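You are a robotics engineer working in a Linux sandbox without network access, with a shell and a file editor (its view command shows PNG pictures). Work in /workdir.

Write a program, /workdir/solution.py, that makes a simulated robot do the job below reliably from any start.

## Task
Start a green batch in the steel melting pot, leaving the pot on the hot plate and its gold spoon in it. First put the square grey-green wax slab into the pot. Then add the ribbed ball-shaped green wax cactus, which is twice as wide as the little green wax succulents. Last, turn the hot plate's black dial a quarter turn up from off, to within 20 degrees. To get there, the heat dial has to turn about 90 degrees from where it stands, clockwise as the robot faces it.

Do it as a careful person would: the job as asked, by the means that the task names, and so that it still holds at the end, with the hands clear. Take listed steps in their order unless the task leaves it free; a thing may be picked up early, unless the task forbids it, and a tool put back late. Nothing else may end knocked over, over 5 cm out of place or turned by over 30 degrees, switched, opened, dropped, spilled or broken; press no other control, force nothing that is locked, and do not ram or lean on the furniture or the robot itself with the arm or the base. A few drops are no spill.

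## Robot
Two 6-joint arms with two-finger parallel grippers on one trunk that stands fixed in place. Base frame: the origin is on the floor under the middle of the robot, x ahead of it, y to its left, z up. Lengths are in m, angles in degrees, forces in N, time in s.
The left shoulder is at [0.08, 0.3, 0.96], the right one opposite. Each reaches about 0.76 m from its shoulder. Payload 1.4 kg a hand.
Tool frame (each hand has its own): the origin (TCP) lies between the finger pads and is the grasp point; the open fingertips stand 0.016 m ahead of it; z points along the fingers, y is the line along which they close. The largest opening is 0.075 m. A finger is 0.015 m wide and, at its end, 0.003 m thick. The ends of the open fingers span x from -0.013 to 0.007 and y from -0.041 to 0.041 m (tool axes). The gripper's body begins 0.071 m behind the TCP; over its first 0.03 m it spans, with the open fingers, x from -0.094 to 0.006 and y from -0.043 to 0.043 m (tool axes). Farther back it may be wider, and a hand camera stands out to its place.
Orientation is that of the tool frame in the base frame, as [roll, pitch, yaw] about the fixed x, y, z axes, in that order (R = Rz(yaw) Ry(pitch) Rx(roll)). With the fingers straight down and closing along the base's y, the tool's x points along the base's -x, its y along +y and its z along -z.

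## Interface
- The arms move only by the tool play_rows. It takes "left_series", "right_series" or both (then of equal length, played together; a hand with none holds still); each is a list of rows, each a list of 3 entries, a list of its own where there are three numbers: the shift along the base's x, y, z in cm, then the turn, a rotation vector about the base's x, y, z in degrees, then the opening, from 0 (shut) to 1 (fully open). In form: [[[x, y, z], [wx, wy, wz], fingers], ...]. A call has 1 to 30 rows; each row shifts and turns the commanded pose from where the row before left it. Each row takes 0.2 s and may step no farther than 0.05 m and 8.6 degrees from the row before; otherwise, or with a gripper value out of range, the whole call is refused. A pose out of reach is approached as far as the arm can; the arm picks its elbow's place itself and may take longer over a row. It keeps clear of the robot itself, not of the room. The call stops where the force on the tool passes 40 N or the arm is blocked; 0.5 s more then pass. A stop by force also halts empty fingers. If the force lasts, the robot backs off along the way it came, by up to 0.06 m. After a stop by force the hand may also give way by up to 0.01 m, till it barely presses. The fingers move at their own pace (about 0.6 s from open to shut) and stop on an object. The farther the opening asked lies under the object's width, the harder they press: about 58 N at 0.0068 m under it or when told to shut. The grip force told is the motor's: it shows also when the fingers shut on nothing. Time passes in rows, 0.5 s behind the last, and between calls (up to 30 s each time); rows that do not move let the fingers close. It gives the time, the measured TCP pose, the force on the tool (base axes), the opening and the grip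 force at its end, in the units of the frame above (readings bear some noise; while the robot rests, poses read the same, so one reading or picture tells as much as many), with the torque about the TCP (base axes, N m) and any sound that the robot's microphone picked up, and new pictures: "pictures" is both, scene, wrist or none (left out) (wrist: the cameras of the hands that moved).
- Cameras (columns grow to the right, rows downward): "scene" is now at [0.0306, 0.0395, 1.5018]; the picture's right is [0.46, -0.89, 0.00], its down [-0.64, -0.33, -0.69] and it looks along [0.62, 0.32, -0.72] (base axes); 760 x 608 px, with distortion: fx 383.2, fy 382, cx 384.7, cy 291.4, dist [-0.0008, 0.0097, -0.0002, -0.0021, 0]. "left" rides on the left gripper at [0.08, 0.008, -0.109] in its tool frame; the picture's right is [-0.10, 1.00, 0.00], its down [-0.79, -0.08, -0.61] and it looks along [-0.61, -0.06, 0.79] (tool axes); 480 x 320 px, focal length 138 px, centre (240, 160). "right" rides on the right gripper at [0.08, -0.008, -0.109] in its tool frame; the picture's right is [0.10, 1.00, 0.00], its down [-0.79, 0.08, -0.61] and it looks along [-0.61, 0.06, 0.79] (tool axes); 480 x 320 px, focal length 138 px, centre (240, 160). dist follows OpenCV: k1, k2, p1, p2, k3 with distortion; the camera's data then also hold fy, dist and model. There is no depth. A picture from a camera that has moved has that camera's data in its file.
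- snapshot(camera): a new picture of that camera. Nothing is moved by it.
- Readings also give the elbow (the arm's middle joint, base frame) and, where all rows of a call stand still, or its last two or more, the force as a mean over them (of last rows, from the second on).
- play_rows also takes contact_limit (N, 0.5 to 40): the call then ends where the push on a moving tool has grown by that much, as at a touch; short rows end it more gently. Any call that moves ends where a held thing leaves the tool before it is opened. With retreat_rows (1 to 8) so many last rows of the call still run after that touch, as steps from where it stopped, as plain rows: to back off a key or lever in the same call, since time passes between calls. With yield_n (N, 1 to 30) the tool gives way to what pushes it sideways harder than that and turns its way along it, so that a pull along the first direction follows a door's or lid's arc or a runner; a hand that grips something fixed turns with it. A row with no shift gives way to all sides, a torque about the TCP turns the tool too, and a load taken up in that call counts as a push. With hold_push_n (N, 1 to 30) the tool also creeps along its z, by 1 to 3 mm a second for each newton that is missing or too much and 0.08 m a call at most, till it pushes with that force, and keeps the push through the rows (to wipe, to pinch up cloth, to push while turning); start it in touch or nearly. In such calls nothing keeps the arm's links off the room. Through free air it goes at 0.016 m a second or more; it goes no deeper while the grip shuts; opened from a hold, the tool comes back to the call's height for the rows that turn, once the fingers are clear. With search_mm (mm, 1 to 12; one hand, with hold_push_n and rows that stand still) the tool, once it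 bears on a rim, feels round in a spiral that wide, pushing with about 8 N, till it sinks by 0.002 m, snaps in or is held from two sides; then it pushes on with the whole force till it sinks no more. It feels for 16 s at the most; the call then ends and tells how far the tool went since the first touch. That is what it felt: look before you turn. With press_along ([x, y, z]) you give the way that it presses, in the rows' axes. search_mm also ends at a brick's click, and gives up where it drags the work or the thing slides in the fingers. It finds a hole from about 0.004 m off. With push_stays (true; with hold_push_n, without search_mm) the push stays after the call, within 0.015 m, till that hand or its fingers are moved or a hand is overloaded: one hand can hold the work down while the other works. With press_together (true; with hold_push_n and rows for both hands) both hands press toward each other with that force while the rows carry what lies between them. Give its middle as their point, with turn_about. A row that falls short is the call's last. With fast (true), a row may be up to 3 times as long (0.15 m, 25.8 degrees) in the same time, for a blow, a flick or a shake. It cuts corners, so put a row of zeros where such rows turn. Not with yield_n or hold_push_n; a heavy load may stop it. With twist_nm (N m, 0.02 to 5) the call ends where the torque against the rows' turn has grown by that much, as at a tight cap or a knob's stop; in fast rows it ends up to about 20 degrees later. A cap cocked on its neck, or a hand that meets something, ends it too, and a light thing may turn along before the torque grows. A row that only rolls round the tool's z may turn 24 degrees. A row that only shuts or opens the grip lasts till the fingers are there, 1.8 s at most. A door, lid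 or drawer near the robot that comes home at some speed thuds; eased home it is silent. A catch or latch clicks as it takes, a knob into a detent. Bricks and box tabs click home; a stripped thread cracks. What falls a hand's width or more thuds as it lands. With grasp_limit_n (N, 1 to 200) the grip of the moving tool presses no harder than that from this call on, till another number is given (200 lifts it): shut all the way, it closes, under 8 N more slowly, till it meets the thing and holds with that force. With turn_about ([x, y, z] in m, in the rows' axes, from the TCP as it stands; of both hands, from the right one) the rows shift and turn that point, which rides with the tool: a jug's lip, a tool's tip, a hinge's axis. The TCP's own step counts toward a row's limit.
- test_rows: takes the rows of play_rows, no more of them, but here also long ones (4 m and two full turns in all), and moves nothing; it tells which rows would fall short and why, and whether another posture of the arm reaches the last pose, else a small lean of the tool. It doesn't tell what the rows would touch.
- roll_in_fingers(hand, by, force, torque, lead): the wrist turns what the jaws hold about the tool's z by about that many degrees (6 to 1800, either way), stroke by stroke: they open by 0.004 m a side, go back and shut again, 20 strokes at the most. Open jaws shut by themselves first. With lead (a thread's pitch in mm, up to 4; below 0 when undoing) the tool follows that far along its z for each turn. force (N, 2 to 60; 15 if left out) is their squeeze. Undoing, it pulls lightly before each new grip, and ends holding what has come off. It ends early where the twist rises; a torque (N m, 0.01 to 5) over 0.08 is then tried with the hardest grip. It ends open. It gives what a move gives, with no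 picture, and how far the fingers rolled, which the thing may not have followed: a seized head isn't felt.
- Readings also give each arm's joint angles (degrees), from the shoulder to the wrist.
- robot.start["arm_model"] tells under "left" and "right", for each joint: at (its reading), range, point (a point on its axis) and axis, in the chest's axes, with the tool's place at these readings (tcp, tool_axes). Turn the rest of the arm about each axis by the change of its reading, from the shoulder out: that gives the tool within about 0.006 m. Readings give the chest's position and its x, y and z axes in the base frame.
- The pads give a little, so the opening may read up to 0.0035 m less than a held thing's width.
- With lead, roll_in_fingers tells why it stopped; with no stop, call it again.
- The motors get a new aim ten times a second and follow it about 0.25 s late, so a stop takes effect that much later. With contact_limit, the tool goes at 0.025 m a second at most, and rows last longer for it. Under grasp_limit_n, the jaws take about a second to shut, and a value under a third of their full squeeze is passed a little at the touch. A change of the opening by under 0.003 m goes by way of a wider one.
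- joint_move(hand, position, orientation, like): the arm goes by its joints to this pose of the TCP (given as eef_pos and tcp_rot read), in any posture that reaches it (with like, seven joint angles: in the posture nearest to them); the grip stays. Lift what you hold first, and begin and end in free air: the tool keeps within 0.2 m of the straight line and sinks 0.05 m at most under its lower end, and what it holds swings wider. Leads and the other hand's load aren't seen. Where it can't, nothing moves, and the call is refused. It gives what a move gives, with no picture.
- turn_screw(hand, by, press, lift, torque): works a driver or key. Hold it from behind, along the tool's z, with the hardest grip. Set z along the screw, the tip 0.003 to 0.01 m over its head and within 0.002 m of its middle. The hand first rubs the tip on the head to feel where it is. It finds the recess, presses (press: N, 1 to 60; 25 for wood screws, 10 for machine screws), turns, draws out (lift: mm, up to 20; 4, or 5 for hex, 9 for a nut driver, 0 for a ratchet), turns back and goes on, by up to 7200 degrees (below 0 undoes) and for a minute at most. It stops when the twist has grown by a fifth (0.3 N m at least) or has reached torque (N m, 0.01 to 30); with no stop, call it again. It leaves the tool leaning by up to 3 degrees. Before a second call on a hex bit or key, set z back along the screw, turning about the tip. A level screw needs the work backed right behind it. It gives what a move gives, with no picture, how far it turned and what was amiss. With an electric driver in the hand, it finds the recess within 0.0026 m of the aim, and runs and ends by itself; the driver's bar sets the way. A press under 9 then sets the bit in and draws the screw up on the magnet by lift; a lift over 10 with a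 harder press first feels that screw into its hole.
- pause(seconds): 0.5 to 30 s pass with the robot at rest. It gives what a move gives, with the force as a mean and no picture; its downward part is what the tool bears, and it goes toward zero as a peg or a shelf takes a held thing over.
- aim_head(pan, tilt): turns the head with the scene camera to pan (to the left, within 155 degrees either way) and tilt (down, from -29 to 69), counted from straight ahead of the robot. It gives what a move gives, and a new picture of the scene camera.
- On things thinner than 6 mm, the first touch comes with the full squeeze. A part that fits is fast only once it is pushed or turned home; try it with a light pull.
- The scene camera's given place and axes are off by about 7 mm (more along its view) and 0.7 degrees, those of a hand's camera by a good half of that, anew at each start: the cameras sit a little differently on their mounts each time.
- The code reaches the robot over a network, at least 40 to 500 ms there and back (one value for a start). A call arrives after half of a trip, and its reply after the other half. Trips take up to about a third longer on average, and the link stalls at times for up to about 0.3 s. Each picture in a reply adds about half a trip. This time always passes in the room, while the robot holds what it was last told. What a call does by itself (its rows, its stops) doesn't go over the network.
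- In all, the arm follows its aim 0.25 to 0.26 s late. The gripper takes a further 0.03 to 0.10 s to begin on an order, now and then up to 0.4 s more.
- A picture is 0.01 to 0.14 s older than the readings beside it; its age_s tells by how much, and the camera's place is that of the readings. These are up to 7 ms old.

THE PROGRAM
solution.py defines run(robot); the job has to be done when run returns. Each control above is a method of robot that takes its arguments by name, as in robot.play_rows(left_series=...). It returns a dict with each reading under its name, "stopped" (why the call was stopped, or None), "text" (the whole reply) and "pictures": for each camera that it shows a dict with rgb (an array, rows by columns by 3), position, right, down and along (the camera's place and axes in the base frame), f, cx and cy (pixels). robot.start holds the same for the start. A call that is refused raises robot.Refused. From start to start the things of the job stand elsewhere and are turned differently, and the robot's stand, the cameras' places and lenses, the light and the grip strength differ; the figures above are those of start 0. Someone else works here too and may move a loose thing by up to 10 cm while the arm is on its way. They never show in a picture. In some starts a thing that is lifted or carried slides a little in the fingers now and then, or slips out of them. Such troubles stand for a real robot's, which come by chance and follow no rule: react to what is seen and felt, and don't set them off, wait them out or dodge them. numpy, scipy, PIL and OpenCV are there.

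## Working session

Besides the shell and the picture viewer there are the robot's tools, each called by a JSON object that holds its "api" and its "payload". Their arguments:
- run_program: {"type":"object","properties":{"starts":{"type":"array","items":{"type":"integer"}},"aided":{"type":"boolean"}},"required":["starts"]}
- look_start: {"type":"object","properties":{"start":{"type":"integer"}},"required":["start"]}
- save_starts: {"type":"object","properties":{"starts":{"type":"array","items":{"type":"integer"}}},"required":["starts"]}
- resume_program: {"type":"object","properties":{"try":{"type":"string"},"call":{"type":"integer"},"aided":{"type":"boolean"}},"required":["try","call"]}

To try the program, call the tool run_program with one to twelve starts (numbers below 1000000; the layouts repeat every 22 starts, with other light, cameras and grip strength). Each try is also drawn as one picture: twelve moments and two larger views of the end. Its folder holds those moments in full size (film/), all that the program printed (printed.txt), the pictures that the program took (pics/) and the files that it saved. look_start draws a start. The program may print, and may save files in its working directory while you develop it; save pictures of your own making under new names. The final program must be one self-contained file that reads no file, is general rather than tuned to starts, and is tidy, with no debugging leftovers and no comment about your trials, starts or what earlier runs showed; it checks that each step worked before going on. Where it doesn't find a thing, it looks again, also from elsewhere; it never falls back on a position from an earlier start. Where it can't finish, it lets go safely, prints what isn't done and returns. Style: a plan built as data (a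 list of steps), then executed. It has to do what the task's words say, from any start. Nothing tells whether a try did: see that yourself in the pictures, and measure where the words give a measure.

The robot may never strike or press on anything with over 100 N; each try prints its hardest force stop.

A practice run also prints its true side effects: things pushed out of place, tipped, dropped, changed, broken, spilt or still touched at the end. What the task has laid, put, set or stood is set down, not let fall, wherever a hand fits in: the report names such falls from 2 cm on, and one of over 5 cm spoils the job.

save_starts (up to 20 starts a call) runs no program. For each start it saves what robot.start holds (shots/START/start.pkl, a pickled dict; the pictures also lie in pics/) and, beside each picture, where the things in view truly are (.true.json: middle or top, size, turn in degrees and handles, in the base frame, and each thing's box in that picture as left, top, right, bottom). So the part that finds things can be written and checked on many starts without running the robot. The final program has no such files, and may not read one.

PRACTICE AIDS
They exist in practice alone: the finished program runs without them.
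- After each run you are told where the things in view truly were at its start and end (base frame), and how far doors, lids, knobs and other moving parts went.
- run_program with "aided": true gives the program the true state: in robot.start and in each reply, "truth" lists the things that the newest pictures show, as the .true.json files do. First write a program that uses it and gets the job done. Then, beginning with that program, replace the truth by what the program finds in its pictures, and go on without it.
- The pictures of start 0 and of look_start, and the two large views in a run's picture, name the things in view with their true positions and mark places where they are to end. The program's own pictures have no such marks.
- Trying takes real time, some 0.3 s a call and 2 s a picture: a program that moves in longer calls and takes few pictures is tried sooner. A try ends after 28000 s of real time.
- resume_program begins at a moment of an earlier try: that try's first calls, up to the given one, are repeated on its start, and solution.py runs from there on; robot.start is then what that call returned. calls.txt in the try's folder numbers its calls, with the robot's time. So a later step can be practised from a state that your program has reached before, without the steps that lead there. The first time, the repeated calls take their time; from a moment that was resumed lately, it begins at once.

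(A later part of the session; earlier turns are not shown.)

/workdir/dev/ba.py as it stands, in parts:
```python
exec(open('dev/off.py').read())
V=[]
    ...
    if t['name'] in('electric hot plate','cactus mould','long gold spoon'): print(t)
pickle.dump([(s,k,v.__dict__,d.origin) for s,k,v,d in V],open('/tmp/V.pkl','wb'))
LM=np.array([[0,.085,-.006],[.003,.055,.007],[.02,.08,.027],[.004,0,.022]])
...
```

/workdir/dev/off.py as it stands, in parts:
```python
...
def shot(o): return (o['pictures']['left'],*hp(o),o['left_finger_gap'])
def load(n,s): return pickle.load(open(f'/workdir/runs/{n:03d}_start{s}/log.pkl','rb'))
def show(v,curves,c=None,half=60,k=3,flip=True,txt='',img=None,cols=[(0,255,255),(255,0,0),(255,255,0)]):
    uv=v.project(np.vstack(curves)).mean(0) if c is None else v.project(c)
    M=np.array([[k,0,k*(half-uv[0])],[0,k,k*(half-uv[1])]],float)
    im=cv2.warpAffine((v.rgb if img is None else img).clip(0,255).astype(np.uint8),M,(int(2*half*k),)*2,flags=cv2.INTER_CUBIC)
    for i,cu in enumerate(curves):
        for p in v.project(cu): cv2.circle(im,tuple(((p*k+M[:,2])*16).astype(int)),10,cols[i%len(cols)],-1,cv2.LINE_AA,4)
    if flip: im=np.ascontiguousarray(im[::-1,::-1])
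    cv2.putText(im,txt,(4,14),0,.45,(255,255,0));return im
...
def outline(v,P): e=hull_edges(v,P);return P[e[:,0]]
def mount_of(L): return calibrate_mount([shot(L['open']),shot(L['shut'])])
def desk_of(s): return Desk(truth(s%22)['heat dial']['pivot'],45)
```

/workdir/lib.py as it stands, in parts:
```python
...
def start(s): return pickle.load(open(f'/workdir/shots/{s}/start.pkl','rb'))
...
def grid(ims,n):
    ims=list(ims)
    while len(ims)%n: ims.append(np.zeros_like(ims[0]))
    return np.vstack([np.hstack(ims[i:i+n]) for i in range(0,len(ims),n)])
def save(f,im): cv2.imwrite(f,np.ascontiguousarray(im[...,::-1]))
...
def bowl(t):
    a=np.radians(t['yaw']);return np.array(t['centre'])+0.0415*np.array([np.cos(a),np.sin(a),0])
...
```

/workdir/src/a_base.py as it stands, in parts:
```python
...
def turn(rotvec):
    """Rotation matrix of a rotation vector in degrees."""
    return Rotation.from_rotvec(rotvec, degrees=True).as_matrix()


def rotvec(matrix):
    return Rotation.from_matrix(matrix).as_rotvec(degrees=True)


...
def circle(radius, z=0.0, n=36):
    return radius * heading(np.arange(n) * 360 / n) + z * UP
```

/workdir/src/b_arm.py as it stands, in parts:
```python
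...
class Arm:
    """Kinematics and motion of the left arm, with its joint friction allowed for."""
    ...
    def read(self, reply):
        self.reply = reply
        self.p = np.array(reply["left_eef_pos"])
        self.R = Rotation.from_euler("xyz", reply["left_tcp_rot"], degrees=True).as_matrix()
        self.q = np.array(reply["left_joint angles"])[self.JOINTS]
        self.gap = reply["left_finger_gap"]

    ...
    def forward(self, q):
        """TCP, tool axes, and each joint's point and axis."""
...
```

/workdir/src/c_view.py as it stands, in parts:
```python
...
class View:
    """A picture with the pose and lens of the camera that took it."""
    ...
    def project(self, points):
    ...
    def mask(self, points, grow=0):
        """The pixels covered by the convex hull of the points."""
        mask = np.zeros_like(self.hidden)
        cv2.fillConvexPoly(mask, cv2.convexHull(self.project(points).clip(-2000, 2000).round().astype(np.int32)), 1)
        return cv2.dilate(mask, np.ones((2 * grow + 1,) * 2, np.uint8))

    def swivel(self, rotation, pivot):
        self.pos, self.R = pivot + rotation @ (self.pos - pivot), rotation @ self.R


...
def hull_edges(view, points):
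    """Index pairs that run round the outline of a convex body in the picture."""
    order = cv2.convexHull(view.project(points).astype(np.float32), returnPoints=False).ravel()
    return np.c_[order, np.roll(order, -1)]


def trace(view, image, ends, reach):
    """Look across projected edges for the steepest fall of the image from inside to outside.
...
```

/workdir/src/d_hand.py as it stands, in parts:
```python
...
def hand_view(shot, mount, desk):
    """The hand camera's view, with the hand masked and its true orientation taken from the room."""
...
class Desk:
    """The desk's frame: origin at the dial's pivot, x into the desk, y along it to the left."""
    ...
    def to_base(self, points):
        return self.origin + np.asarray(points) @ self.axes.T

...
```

View /tmp/a.png

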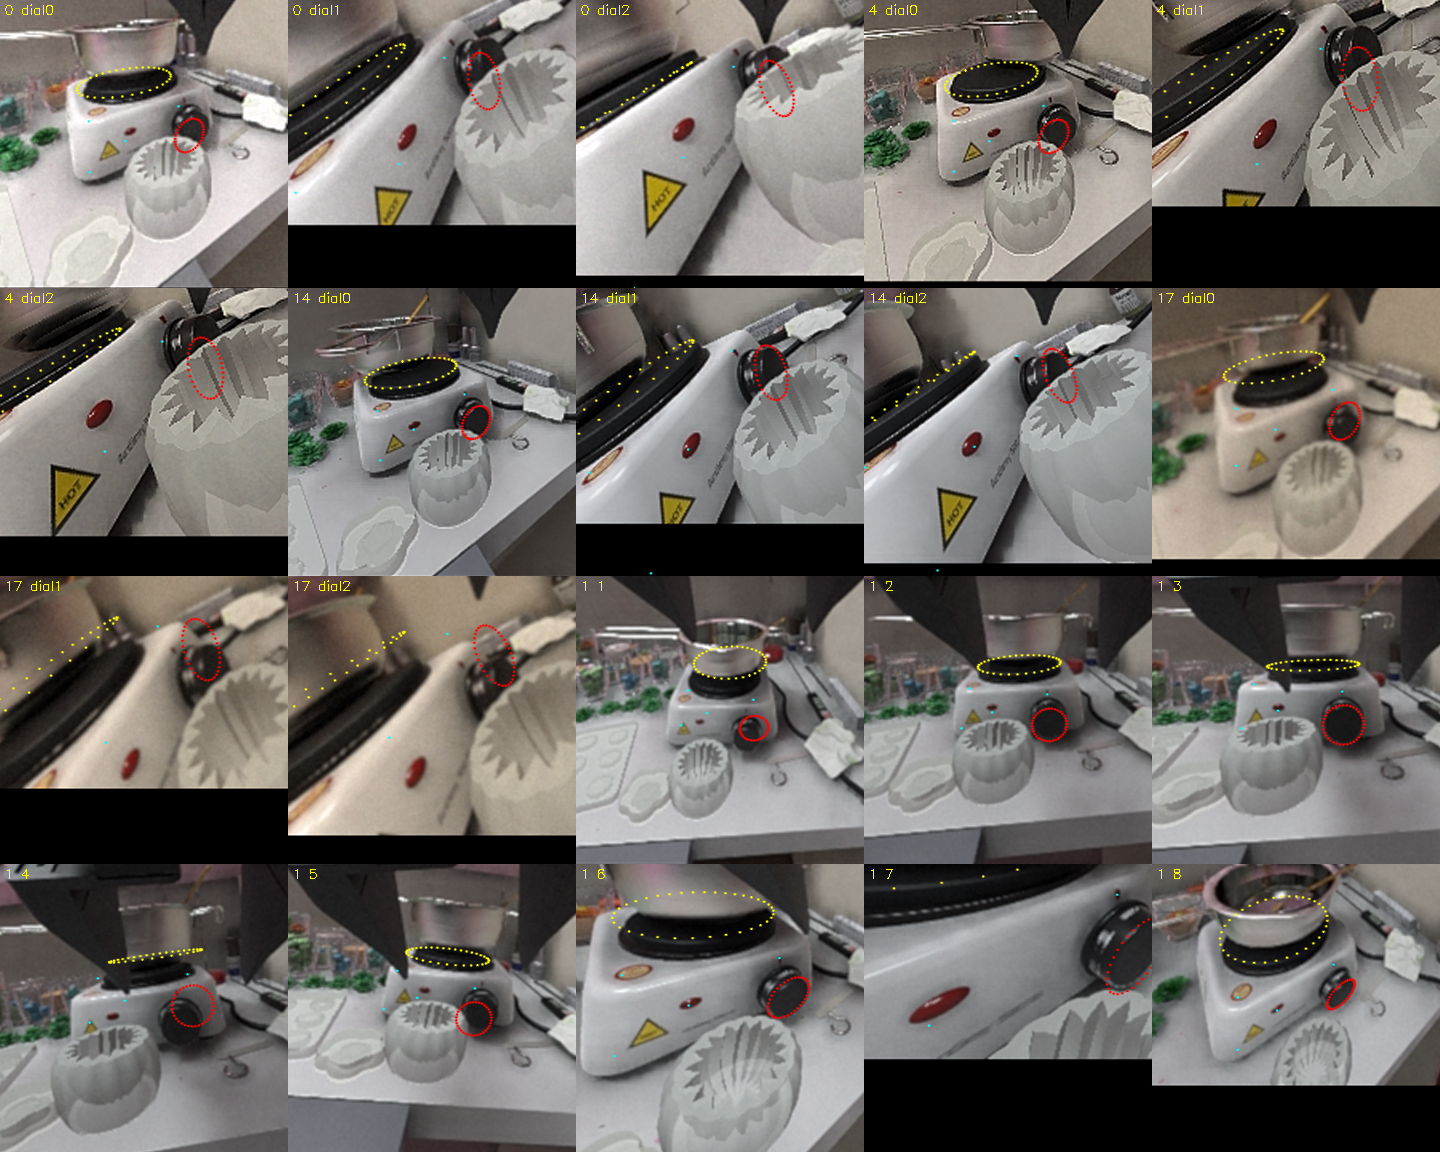

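```bash
cd /workdir; cat > dev/ba2.py <<'E'
exec(open('dev/off.py').read())
V=[]
for s,k,dd,o in pickle.load(open('/tmp/V.pkl','rb')):
    v=View.__new__(View);v.__dict__=dd;V.append((s,k,v,Desk(o,45)))
LM=np.array([[.001,.071,-.002],[.003,.052,.010],[.02,.08,.027],[.004,0,.022]])
def blobs(v):
    R,G,B=np.moveaxis(cv2.GaussianBlur(v.rgb,(0,0),.7),-1,0);warm=np.log((R+10)/(B+10));out=[]
    n,lab,st,ce=cv2.connectedComponentsWithStats(((warm-ndimage.median_filter(warm[::4,::4],11).repeat(4,0).repeat(4,1)>.2)).astype(np.uint8))
    for i in range(1,n):
        m=lab==i;x,y,w,h,a=st[i]
        if y+h>=319 or y==0 or a>900: continue
        m2=ndimage.binary_dilation(m,iterations=2);ring=ndimage.binary_dilation(m2,iterations=2)&~m2
        k=np.median(R[ring]/B[ring]);wt=np.maximum(R-k*B,0)*m2;wt=np.maximum(wt-.15*wt.max(),0);cy,cx=ndimage.center_of_mass(wt)
        out.append((cx,cy,(G[m]-B[m]).sum()/(R[m]-B[m]).sum(),a))
    return np.array(out)
OBS=[];ims=[]
for s,k,v,d in V:
    b=blobs(v);best=(-1,None)
    for sh in np.stack(np.meshgrid(*[np.arange(-.018,.019,.003)]*3),-1).reshape(-1,3):
        uv=v.project(d.to_base(LM+sh));D=np.linalg.norm(uv[:,None]-b[None,:,:2],axis=-1)
        D[0,b[:,2]<.6]=99;D[1,b[:,2]>.35]=99;D[3,b[:,2]>.4]=99;D[2,(b[:,2]<.25)|(b[:,2]>.8)]=99
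        sc=np.exp(-.5*(D.min(1)/5)**2).sum()-(sh@sh)/.03**2*.5
        if sc>best[0]: best=(sc,D,sh)
    D=best[1];ob={i:b[D[i].argmin(),:2] for i in range(4) if D[i].min()<10}
    OBS.append((ob,best[2]));print(s,k,{i:(b[D[i].argmin(),2:].round(2).tolist()) for i in ob},best[2]*1000)
def cam(v,x):
    w=View.__new__(View);w.__dict__=dict(v.__dict__);w.swivel(turn(x[3:]),v.tcp);w.pos=w.pos+x[:3];return w
def dial(g): return np.vstack([circle(g[0],g[1],48)[:,[2,0,1]],circle(g[2],g[3],48)[:,[2,0,1]]])
def burner(g): return np.vstack([circle(g[4],z,48)+[g[5],g[6],0] for z in (.038,g[7])])
X=np.array([np.r_[-(V[i][3].axes@OBS[i][1]),0,0,0] for i in range(len(V))]);g=np.array([.016,-.0165,.0185,-.003,.053,.0785,.03,.028]);g0=g.copy()
for reach in (0,5,3,2,2):
    TR=[]
    for i,(s,k,v,d) in enumerate(V):
        w=cam(v,X[i]);w.hidden=w.hidden|w.mask(d.to_base(np.vstack([circle(.031,-.01),circle(.026,.011)])+[-.0495,.045,0]),2);tr=[]
        for j,f in enumerate((dial,burner) if reach else ()):
            P=d.to_base(f(g));E=hull_edges(w,P)
            if j==1: E=E[(E>=48).all(1)]
            e,sh,n,fo,pk=trace(w,-w.grey,w.project(P)[E],reach);tr.append((f,E[e],sh[:,None],n,fo,np.minimum(pk/np.percentile(pk,60),1)))
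        TR.append(tr)
    def res(z):
        L=z[:12].reshape(4,3);gg=z[12:20];XX=z[20:].reshape(-1,6);r=[]
        for i,(s,k,v,d) in enumerate(V):
            w=cam(v,XX[i])
            for j,uv in OBS[i][0].items(): r.append((w.project(d.to_base(L[j]))-uv)/.3)
            for f,E,sh,n,fo,wt in TR[i]:
                e=w.project(d.to_base(f(gg)))[E];r.append(wt*((e[:,0]*(1-sh)+e[:,1]*sh-fo)*n).sum(1)/.8)
            r+=[XX[i,:3]/.012,XX[i,3:]/.6]
        r+=[(gg-g0)/[.003,.0003,.003,.003,.003,.0005,.0005,.003],(L-LM).ravel()/.01]
        return np.concatenate(r)
    if reach==0: z=np.r_[LM.ravel(),g,X.ravel()]
    f=least_squares(res,z,loss='soft_l1',x_scale=np.r_[[.003]*20,np.tile([.003]*3+[1]*3,len(V))],max_nfev=8);z=f.x;g=z[12:20];X=z[20:].reshape(-1,6)
    print(reach,f.cost,z[:12].reshape(4,3).round(4).tolist(),g)
L=z[:12].reshape(4,3)
for i,(s,k,v,d) in enumerate(V):
    w=cam(v,X[i]);print(s,k,(X[i]*[1e3,1e3,1e3,1,1,1]).round(1),[round(float(np.linalg.norm(w.project(d.to_base(L[j]))-uv)),1) for j,uv in OBS[i][0].items()])
    ims.append(show(w,[d.to_base(L),outline(w,d.to_base(dial(g))),d.to_base(burner(g))],d.to_base([0,.03,0.01]),60,2.4,txt=f'{s} {k}'))
save('/tmp/a.png',grid(ims,5))
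E
time python dev/ba2.py
```

```text
0 dial0 {0: [0.75, 74.0], 1: [0.0, 21.0], 2: [0.44, 30.0]} [-0. -3.  6.]
0 dial1 {1: [0.01, 123.0], 2: [0.44, 195.0]} [ 3. -9.  3.]
0 dial2 {0: [0.82, 548.0], 1: [-0.01, 137.0], 2: [0.35, 106.0], 3: [0.05, 2.0]} [-0. -3.  6.]
4 dial0 {0: [0.75, 82.0], 1: [0.08, 31.0], 2: [0.42, 49.0]} [ 3. -3.  3.]
4 dial1 {1: [0.04, 167.0], 2: [0.41, 247.0], 3: [0.1, 11.0]} [-3. -6.  6.]
4 dial2 {0: [0.79, 646.0], 1: [0.05, 193.0], 3: [0.12, 11.0]} [-6. -0. 12.]
14 dial0 {0: [0.81, 69.0], 1: [-0.04, 23.0], 2: [0.41, 35.0]} [ 3. -0. -0.]
14 dial1 {1: [-0.03, 120.0], 2: [0.43, 165.0], 3: [-0.09, 3.0]} [ 3. -3. -3.]
14 dial2 {0: [0.84, 452.0], 1: [-0.03, 127.0], 3: [-0.14, 1.0]} [-0.  3. -0.]
17 dial0 {0: [0.7, 75.0], 1: [0.21, 16.0], 2: [0.45, 38.0]} [  6.  -3. -12.]
17 dial1 {1: [0.1, 137.0]} [ -6.   3. -12.]
17 dial2 {1: [0.1, 160.0]} [  3.  -0. -18.]
1 1 {0: [0.78, 29.0], 1: [-0.04, 4.0], 2: [0.37, 19.0]} [-3.  9. -9.]
1 2 {0: [0.82, 46.0], 1: [-0.03, 11.0], 2: [0.37, 6.0]} [ 9.  3. -0.]
1 3 {0: [0.83, 34.0], 1: [-0.06, 16.0]} [-0.  3.  3.]
1 4 {0: [0.82, 31.0], 1: [-0.03, 18.0]} [-6. 12. -9.]
1 5 {0: [0.81, 46.0], 1: [-0.05, 10.0]} [ 3. -3.  6.]
1 6 {0: [0.82, 185.0], 1: [-0.02, 54.0], 2: [0.45, 161.0]} [12. -0. -9.]
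1 7 {1: [-0.03, 387.0], 3: [-0.03, 12.0]} [ 3. -0. -0.]
1 8 {0: [0.81, 60.0], 1: [-0.06, 14.0], 2: [0.48, 97.0]} [ 3. -0. -3.]
0 161.8604944813961 [[0.0014, 0.0719, -0.0012], [0.0029, 0.0534, 0.0086], [0.0206, 0.077, 0.0276], [0.0026, -0.0012, 0.0218]] [ 0.016  -0.0165  0.0185 -0.003   0.053   0.0785  0.03    0.028 ]
5 1121.2864468992625 [[0.001, 0.0733, -0.0006], [0.0021, 0.0543, 0.0092], [0.0235, 0.0772, 0.0267], [0.0026, -0.0001, 0.0219]] [ 0.0151 -0.0188  0.0176 -0.0018  0.0543  0.0753  0.0284  0.0257]
3 555.0912435547451 [[0.0028, 0.0745, -0.0004], [0.0034, 0.0557, 0.0098], [0.0238, 0.0779, 0.0275], [0.0023, 0.0025, 0.0226]] [ 0.0146 -0.0174  0.0179  0.0008  0.0533  0.0736  0.03    0.0265]
2 419.82070179290344 [[0.0094, 0.076, -0.0006], [0.0099, 0.0571, 0.0097], [0.0305, 0.0796, 0.0276], [0.0102, 0.0015, 0.0224]] [ 0.0145 -0.0112  0.0184  0.0075  0.054   0.0806  0.031   0.0268]
2 382.12693647114105 [[0.0039, 0.0745, -0.0006], [0.0044, 0.056, 0.0095], [0.0245, 0.078, 0.0271], [0.0045, 0.0016, 0.0221]] [ 0.0141 -0.0164  0.018   0.0019  0.053   0.0739  0.0302  0.0262]
0 dial0 [ 0.5  7.  -7.2  0.2  0.2  0. ] [0.0, 0.1, 0.1]
0 dial1 [ 3.3 10.3 -7.2  0.5 -0.1 -0.7] [0.3, 0.1]
0 dial2 [ 2.8  7.1 -7.9  0.1  0.4 -0.4] [0.3, 0.2, 0.3, 0.6]
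4 dial0 [  4.5  10.  -10.3   0.4  -0.1  -0. ] [0.1, 0.1, 0.0]
4 dial1 [  3.    6.5 -11.8   3.7   2.    0.4] [0.6, 0.2, 0.4]
4 dial2 [  3.4   7.8 -12.2   0.3  -0.5   0.3] [0.0, 0.4, 0.2]
14 dial0 [-2.5  0.9  0.1  0.1 -0.   0.1] [0.1, 0.0, 0.1]
14 dial1 [-1.8  2.4  1.8  0.6 -0.6 -0.3] [0.6, 0.1, 0.4]
14 dial2 [-2.9  0.9  2.1 -0.1 -0.5  0.1] [0.1, 0.3, 0.2]
17 dial0 [-6.6 -0.1 15.7 -0.2  0.9  0.1] [0.2, 0.2, 0.2]
17 dial1 [-9.4  5.3 22.4 -2.8  0.4 -0.5] [2.4]
17 dial2 [-8.3  1.2 23.  -1.7  3.  -0.1] [0.6]
1 1 [ 6.8 -4.7 13.8 -0.  -0.   0.1] [0.2, 0.3, 0.0]
1 2 [-0.7 -0.9 -1.4 -0.1  0.1  0.3] [0.1, 0.3, 0.2]
1 3 [-0.8 -0.6 -0.  -0.1 -0.2  0.2] [1.2, 0.5]
1 4 [10.5 -5.3 13.2 -0.1 -0.1  0.3] [1.6, 0.6]
1 5 [-4.7  4.9 -5.9  0.   0.   0.1] [0.1, 0.2]
1 6 [-2.5  0.5  2.3  0.4 -0.3 -0.2] [0.2, 0.3, 0.2]
1 7 [-6.7  4.2  4.8 -3.  -3.   0.5] [6.7, 0.8]
1 8 [-2.2  0.6  1.2  0.2 -0.2 -0.5] [0.2, 0.0, 0.2]
real	0m32.516s
user	0m35.304s
sys	0m0.333s
```

View /tmp/a.png

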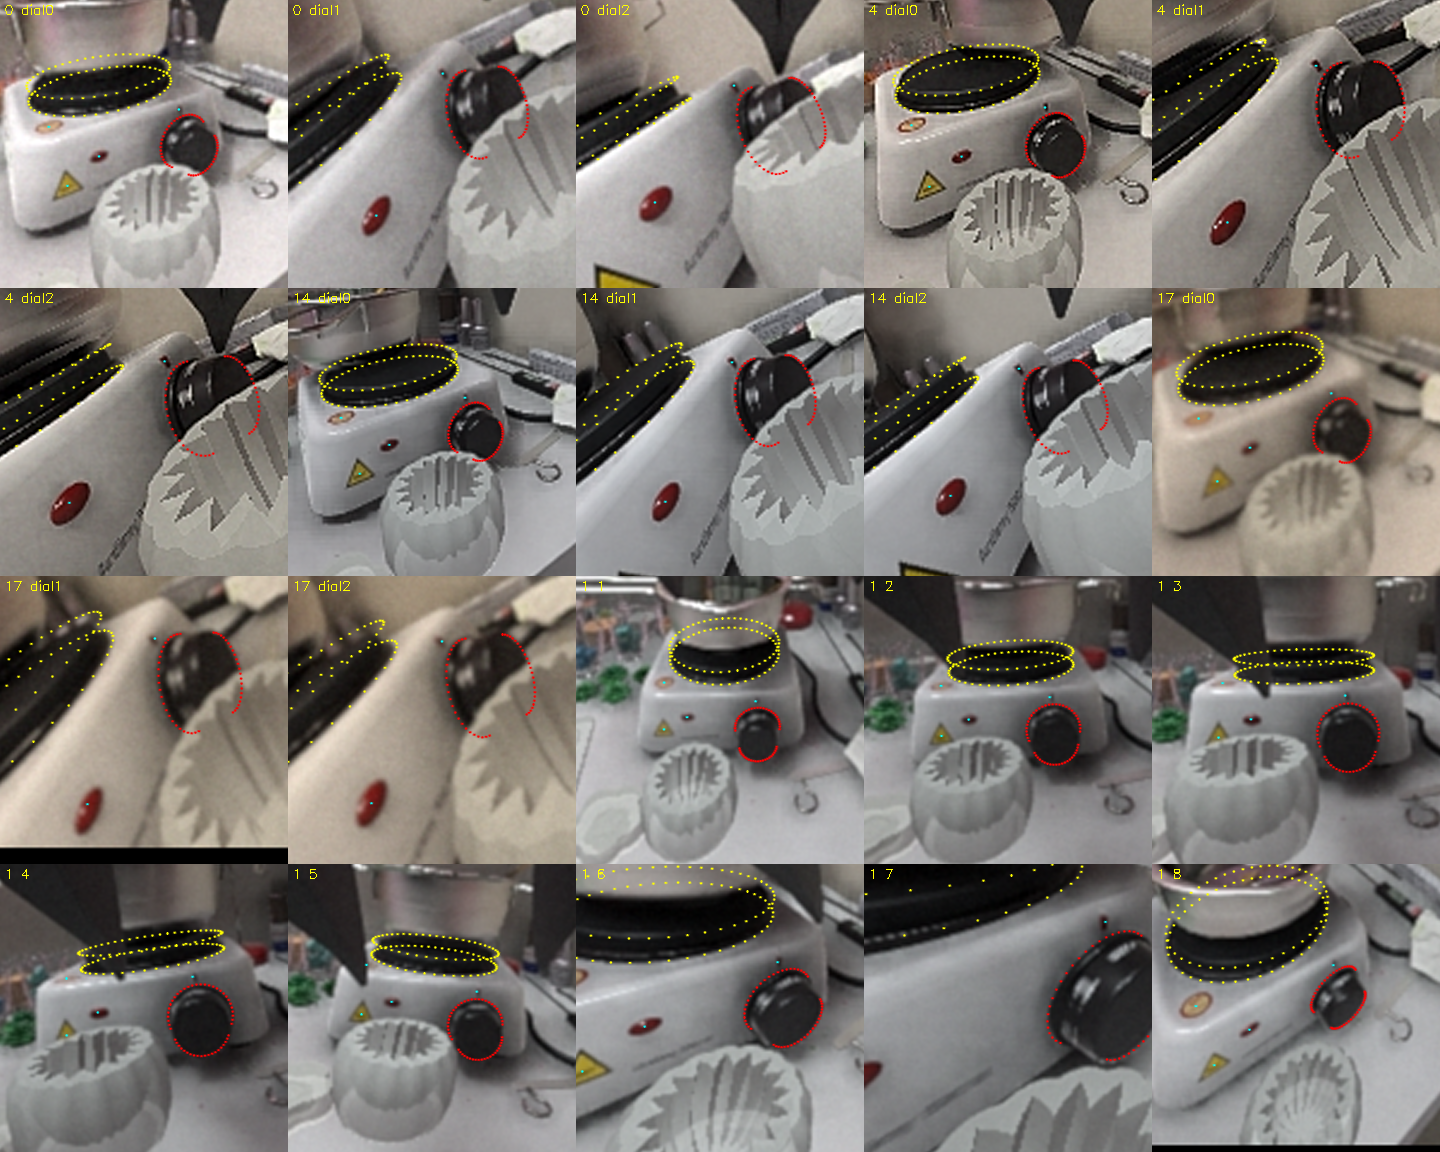

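```bash
cd /workdir; cat >> dev/ba2.py <<'E'
pickle.dump(X,open('/tmp/X.pkl','wb'))
E
python dev/ba2.py >/dev/null; cat >> dev/off.py <<'E'
class Dummy:
    def __init__(s,st): s.start=st
def joint_errors(arm,o,dp,dw):
    q=np.array(o['left_joint angles'])[Arm.JOINTS];t,Q,P,A=arm.forward(q)
    J=np.vstack([np.cross(A,t-P).T*np.pi/180/.002,A.T/.3]);return q,np.linalg.solve(J.T@J+np.eye(6)/2**2,J.T@np.r_[dp/.002,dw/.3])
E
cat > /tmp/v.py <<'E'
exec(open('dev/off.py').read())
X=pickle.load(open('/tmp/X.pkl','rb'))
for x,(s,k,dd,o) in zip(X,pickle.load(open('/tmp/V.pkl','rb'))):
    L=load(5,1) if s==1 else load(9,s);arm=Arm(Dummy(start(s)))
    q,dq=joint_errors(arm,L[k],x[:3],rotvec(turn(x[3:])@dd['error']))
    print(s,k,q,dq.round(1),L[k]['left_ft_force'])
E
python /tmp/v.py
```

```text
0 dial0 [ 26.7  66.8  31.9  42.1 118.6  32.2] [-1.   0.3  0.1  0.5 -2.2 -1.3] [3.2, -1.3, -0.7]
0 dial1 [ 27.1  76.8  30.7  19.8 116.6 -14.1] [-1.3  0.2  0.4  0.  -2.4 -1.6] [-5.0, 2.5, 0.7]
0 dial2 [ 25.1  77.5  36.5  10.1 115.1 -15.4] [-1.1  0.5 -0.1  0.6 -2.5 -1.5] [4.2, -1.8, -1.0]
4 dial0 [ 30.4  47.7  65.5  31.5 120.2  35.5] [-1.2  1.6 -1.2  1.6  0.1  2.4] [2.8, -1.2, -1.2]
4 dial1 [ 30.4  55.8  72.1   0.6 119.  -11.7] [-0.8  1.7 -1.6  1.6  0.3  2.3] [-4.9, 3.3, 0.6]
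4 dial2 [ 28.5  59.3  70.5  -1.5 117.5 -12.9] [-0.9  1.9 -2.4  2.9  0.4  3. ] [-0.9, 1.8, -0.7]
14 dial0 [ 28.7  35.9  85.7  22.7 118.9  34. ] [ 0.4 -0.8  1.7 -1.8  0.7 -1. ] [3.1, -2.4, -0.4]
14 dial1 [ 29.   45.8  91.8 -10.  117.9 -12.6] [ 0.2 -0.5  1.6 -2.3  0.8 -1.4] [-0.7, 0.5, 0.2]
14 dial2 [ 26.7  49.3  90.1 -12.1 116.4 -14.2] [ 0.4 -0.6  1.8 -2.4  0.8 -1.4] [-0.2, 0.5, -0.5]
17 dial0 [ 14.6  33.9  90.   15.2 110.6  21.9] [ 0.3 -4.1  4.6 -4.4 -0.4 -2.6] [-2.9, 1.5, 0.1]
17 dial1 [ 15.5  44.4  95.3 -15.4 107.4 -21.3] [-0.8 -5.   6.4 -5.7 -2.4 -1. ] [-4.9, 1.5, 1.3]
17 dial2 [ 13.4  49.   91.8 -16.5 105.5 -22.6] [-0.2 -4.5  4.4 -2.3 -1.2 -0.4] [-7.4, 0.6, 1.9]
1 1 [ 32.1  64.5  19.6  85.6 128.1  73. ] [-0.1 -1.1 -0.9 -1.4 -0.4  1.8] [-3.5, 3.6, -0.2]
1 2 [ 30.9  58.2  50.2  57.7 132.3  69.9] [-0.1 -0.7  1.4 -1.2 -0.6  1.9] [-7.9, 6.0, -1.3]
1 3 [ 29.5  60.5  53.6  48.4 134.8  67.2] [-0.1 -1.3  2.4 -2.3 -0.6  1.6] [-0.2, -0.4, 1.7]
1 4 [ 29.6  78.6  21.3  71.5 136.8  66.5] [-0.1 -1.2 -0.7 -2.2 -0.4  1.9] [5.8, -4.5, -1.7]
1 5 [ 29.7  45.5  77.3  34.2 130.3  70.3] [-0.4 -0.9  2.9 -2.1 -0.5  1.1] [-1.4, 1.8, -3.1]
1 6 [20.5 47.5 70.7 24.6 93.7 25.4] [-0.1 -1.4  2.4 -2.2 -0.3  0.9] [-4.8, 1.1, 0.2]
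1 7 [18.4 51.5 70.5 12.8 84.2 11.2] [-0.8 -3.6  7.8 -8.5 -1.8  1.2] [-7.0, 1.6, 0.6]
1 8 [21.1 37.1 61.  46.4 93.6 25.6] [-0.1 -1.4  2.2 -1.8  0.1  1.3] [-0.1, 1.0, -2.8]
```

```bash
cd /workdir; cat > /tmp/v.py <<'E'
exec(open('dev/off.py').read())
ims=[]
for s in (0,4,14,17):
    L=load(9,s);m=mount_of(L);d=desk_of(s);c=bowl(L['T']['steel melting pot']);c[2]=.882
    for k in ('pot0','pot1'):
        v=hand_view(shot(L[k]),m,d);ims.append(show(v,[],c-[0,0,.01],75,2.6,txt=f'{s} {k}'))
    v=View(L['scene']['pictures']['scene']);ims.append(show(v,[],c,65,3,flip=False))
save('/tmp/a.png',grid([ims[i] for i in (0,3,6,9,1,4,7,10,2,5,8,11)],4))
E
python /tmp/v.py
```

```text
(no output)
```

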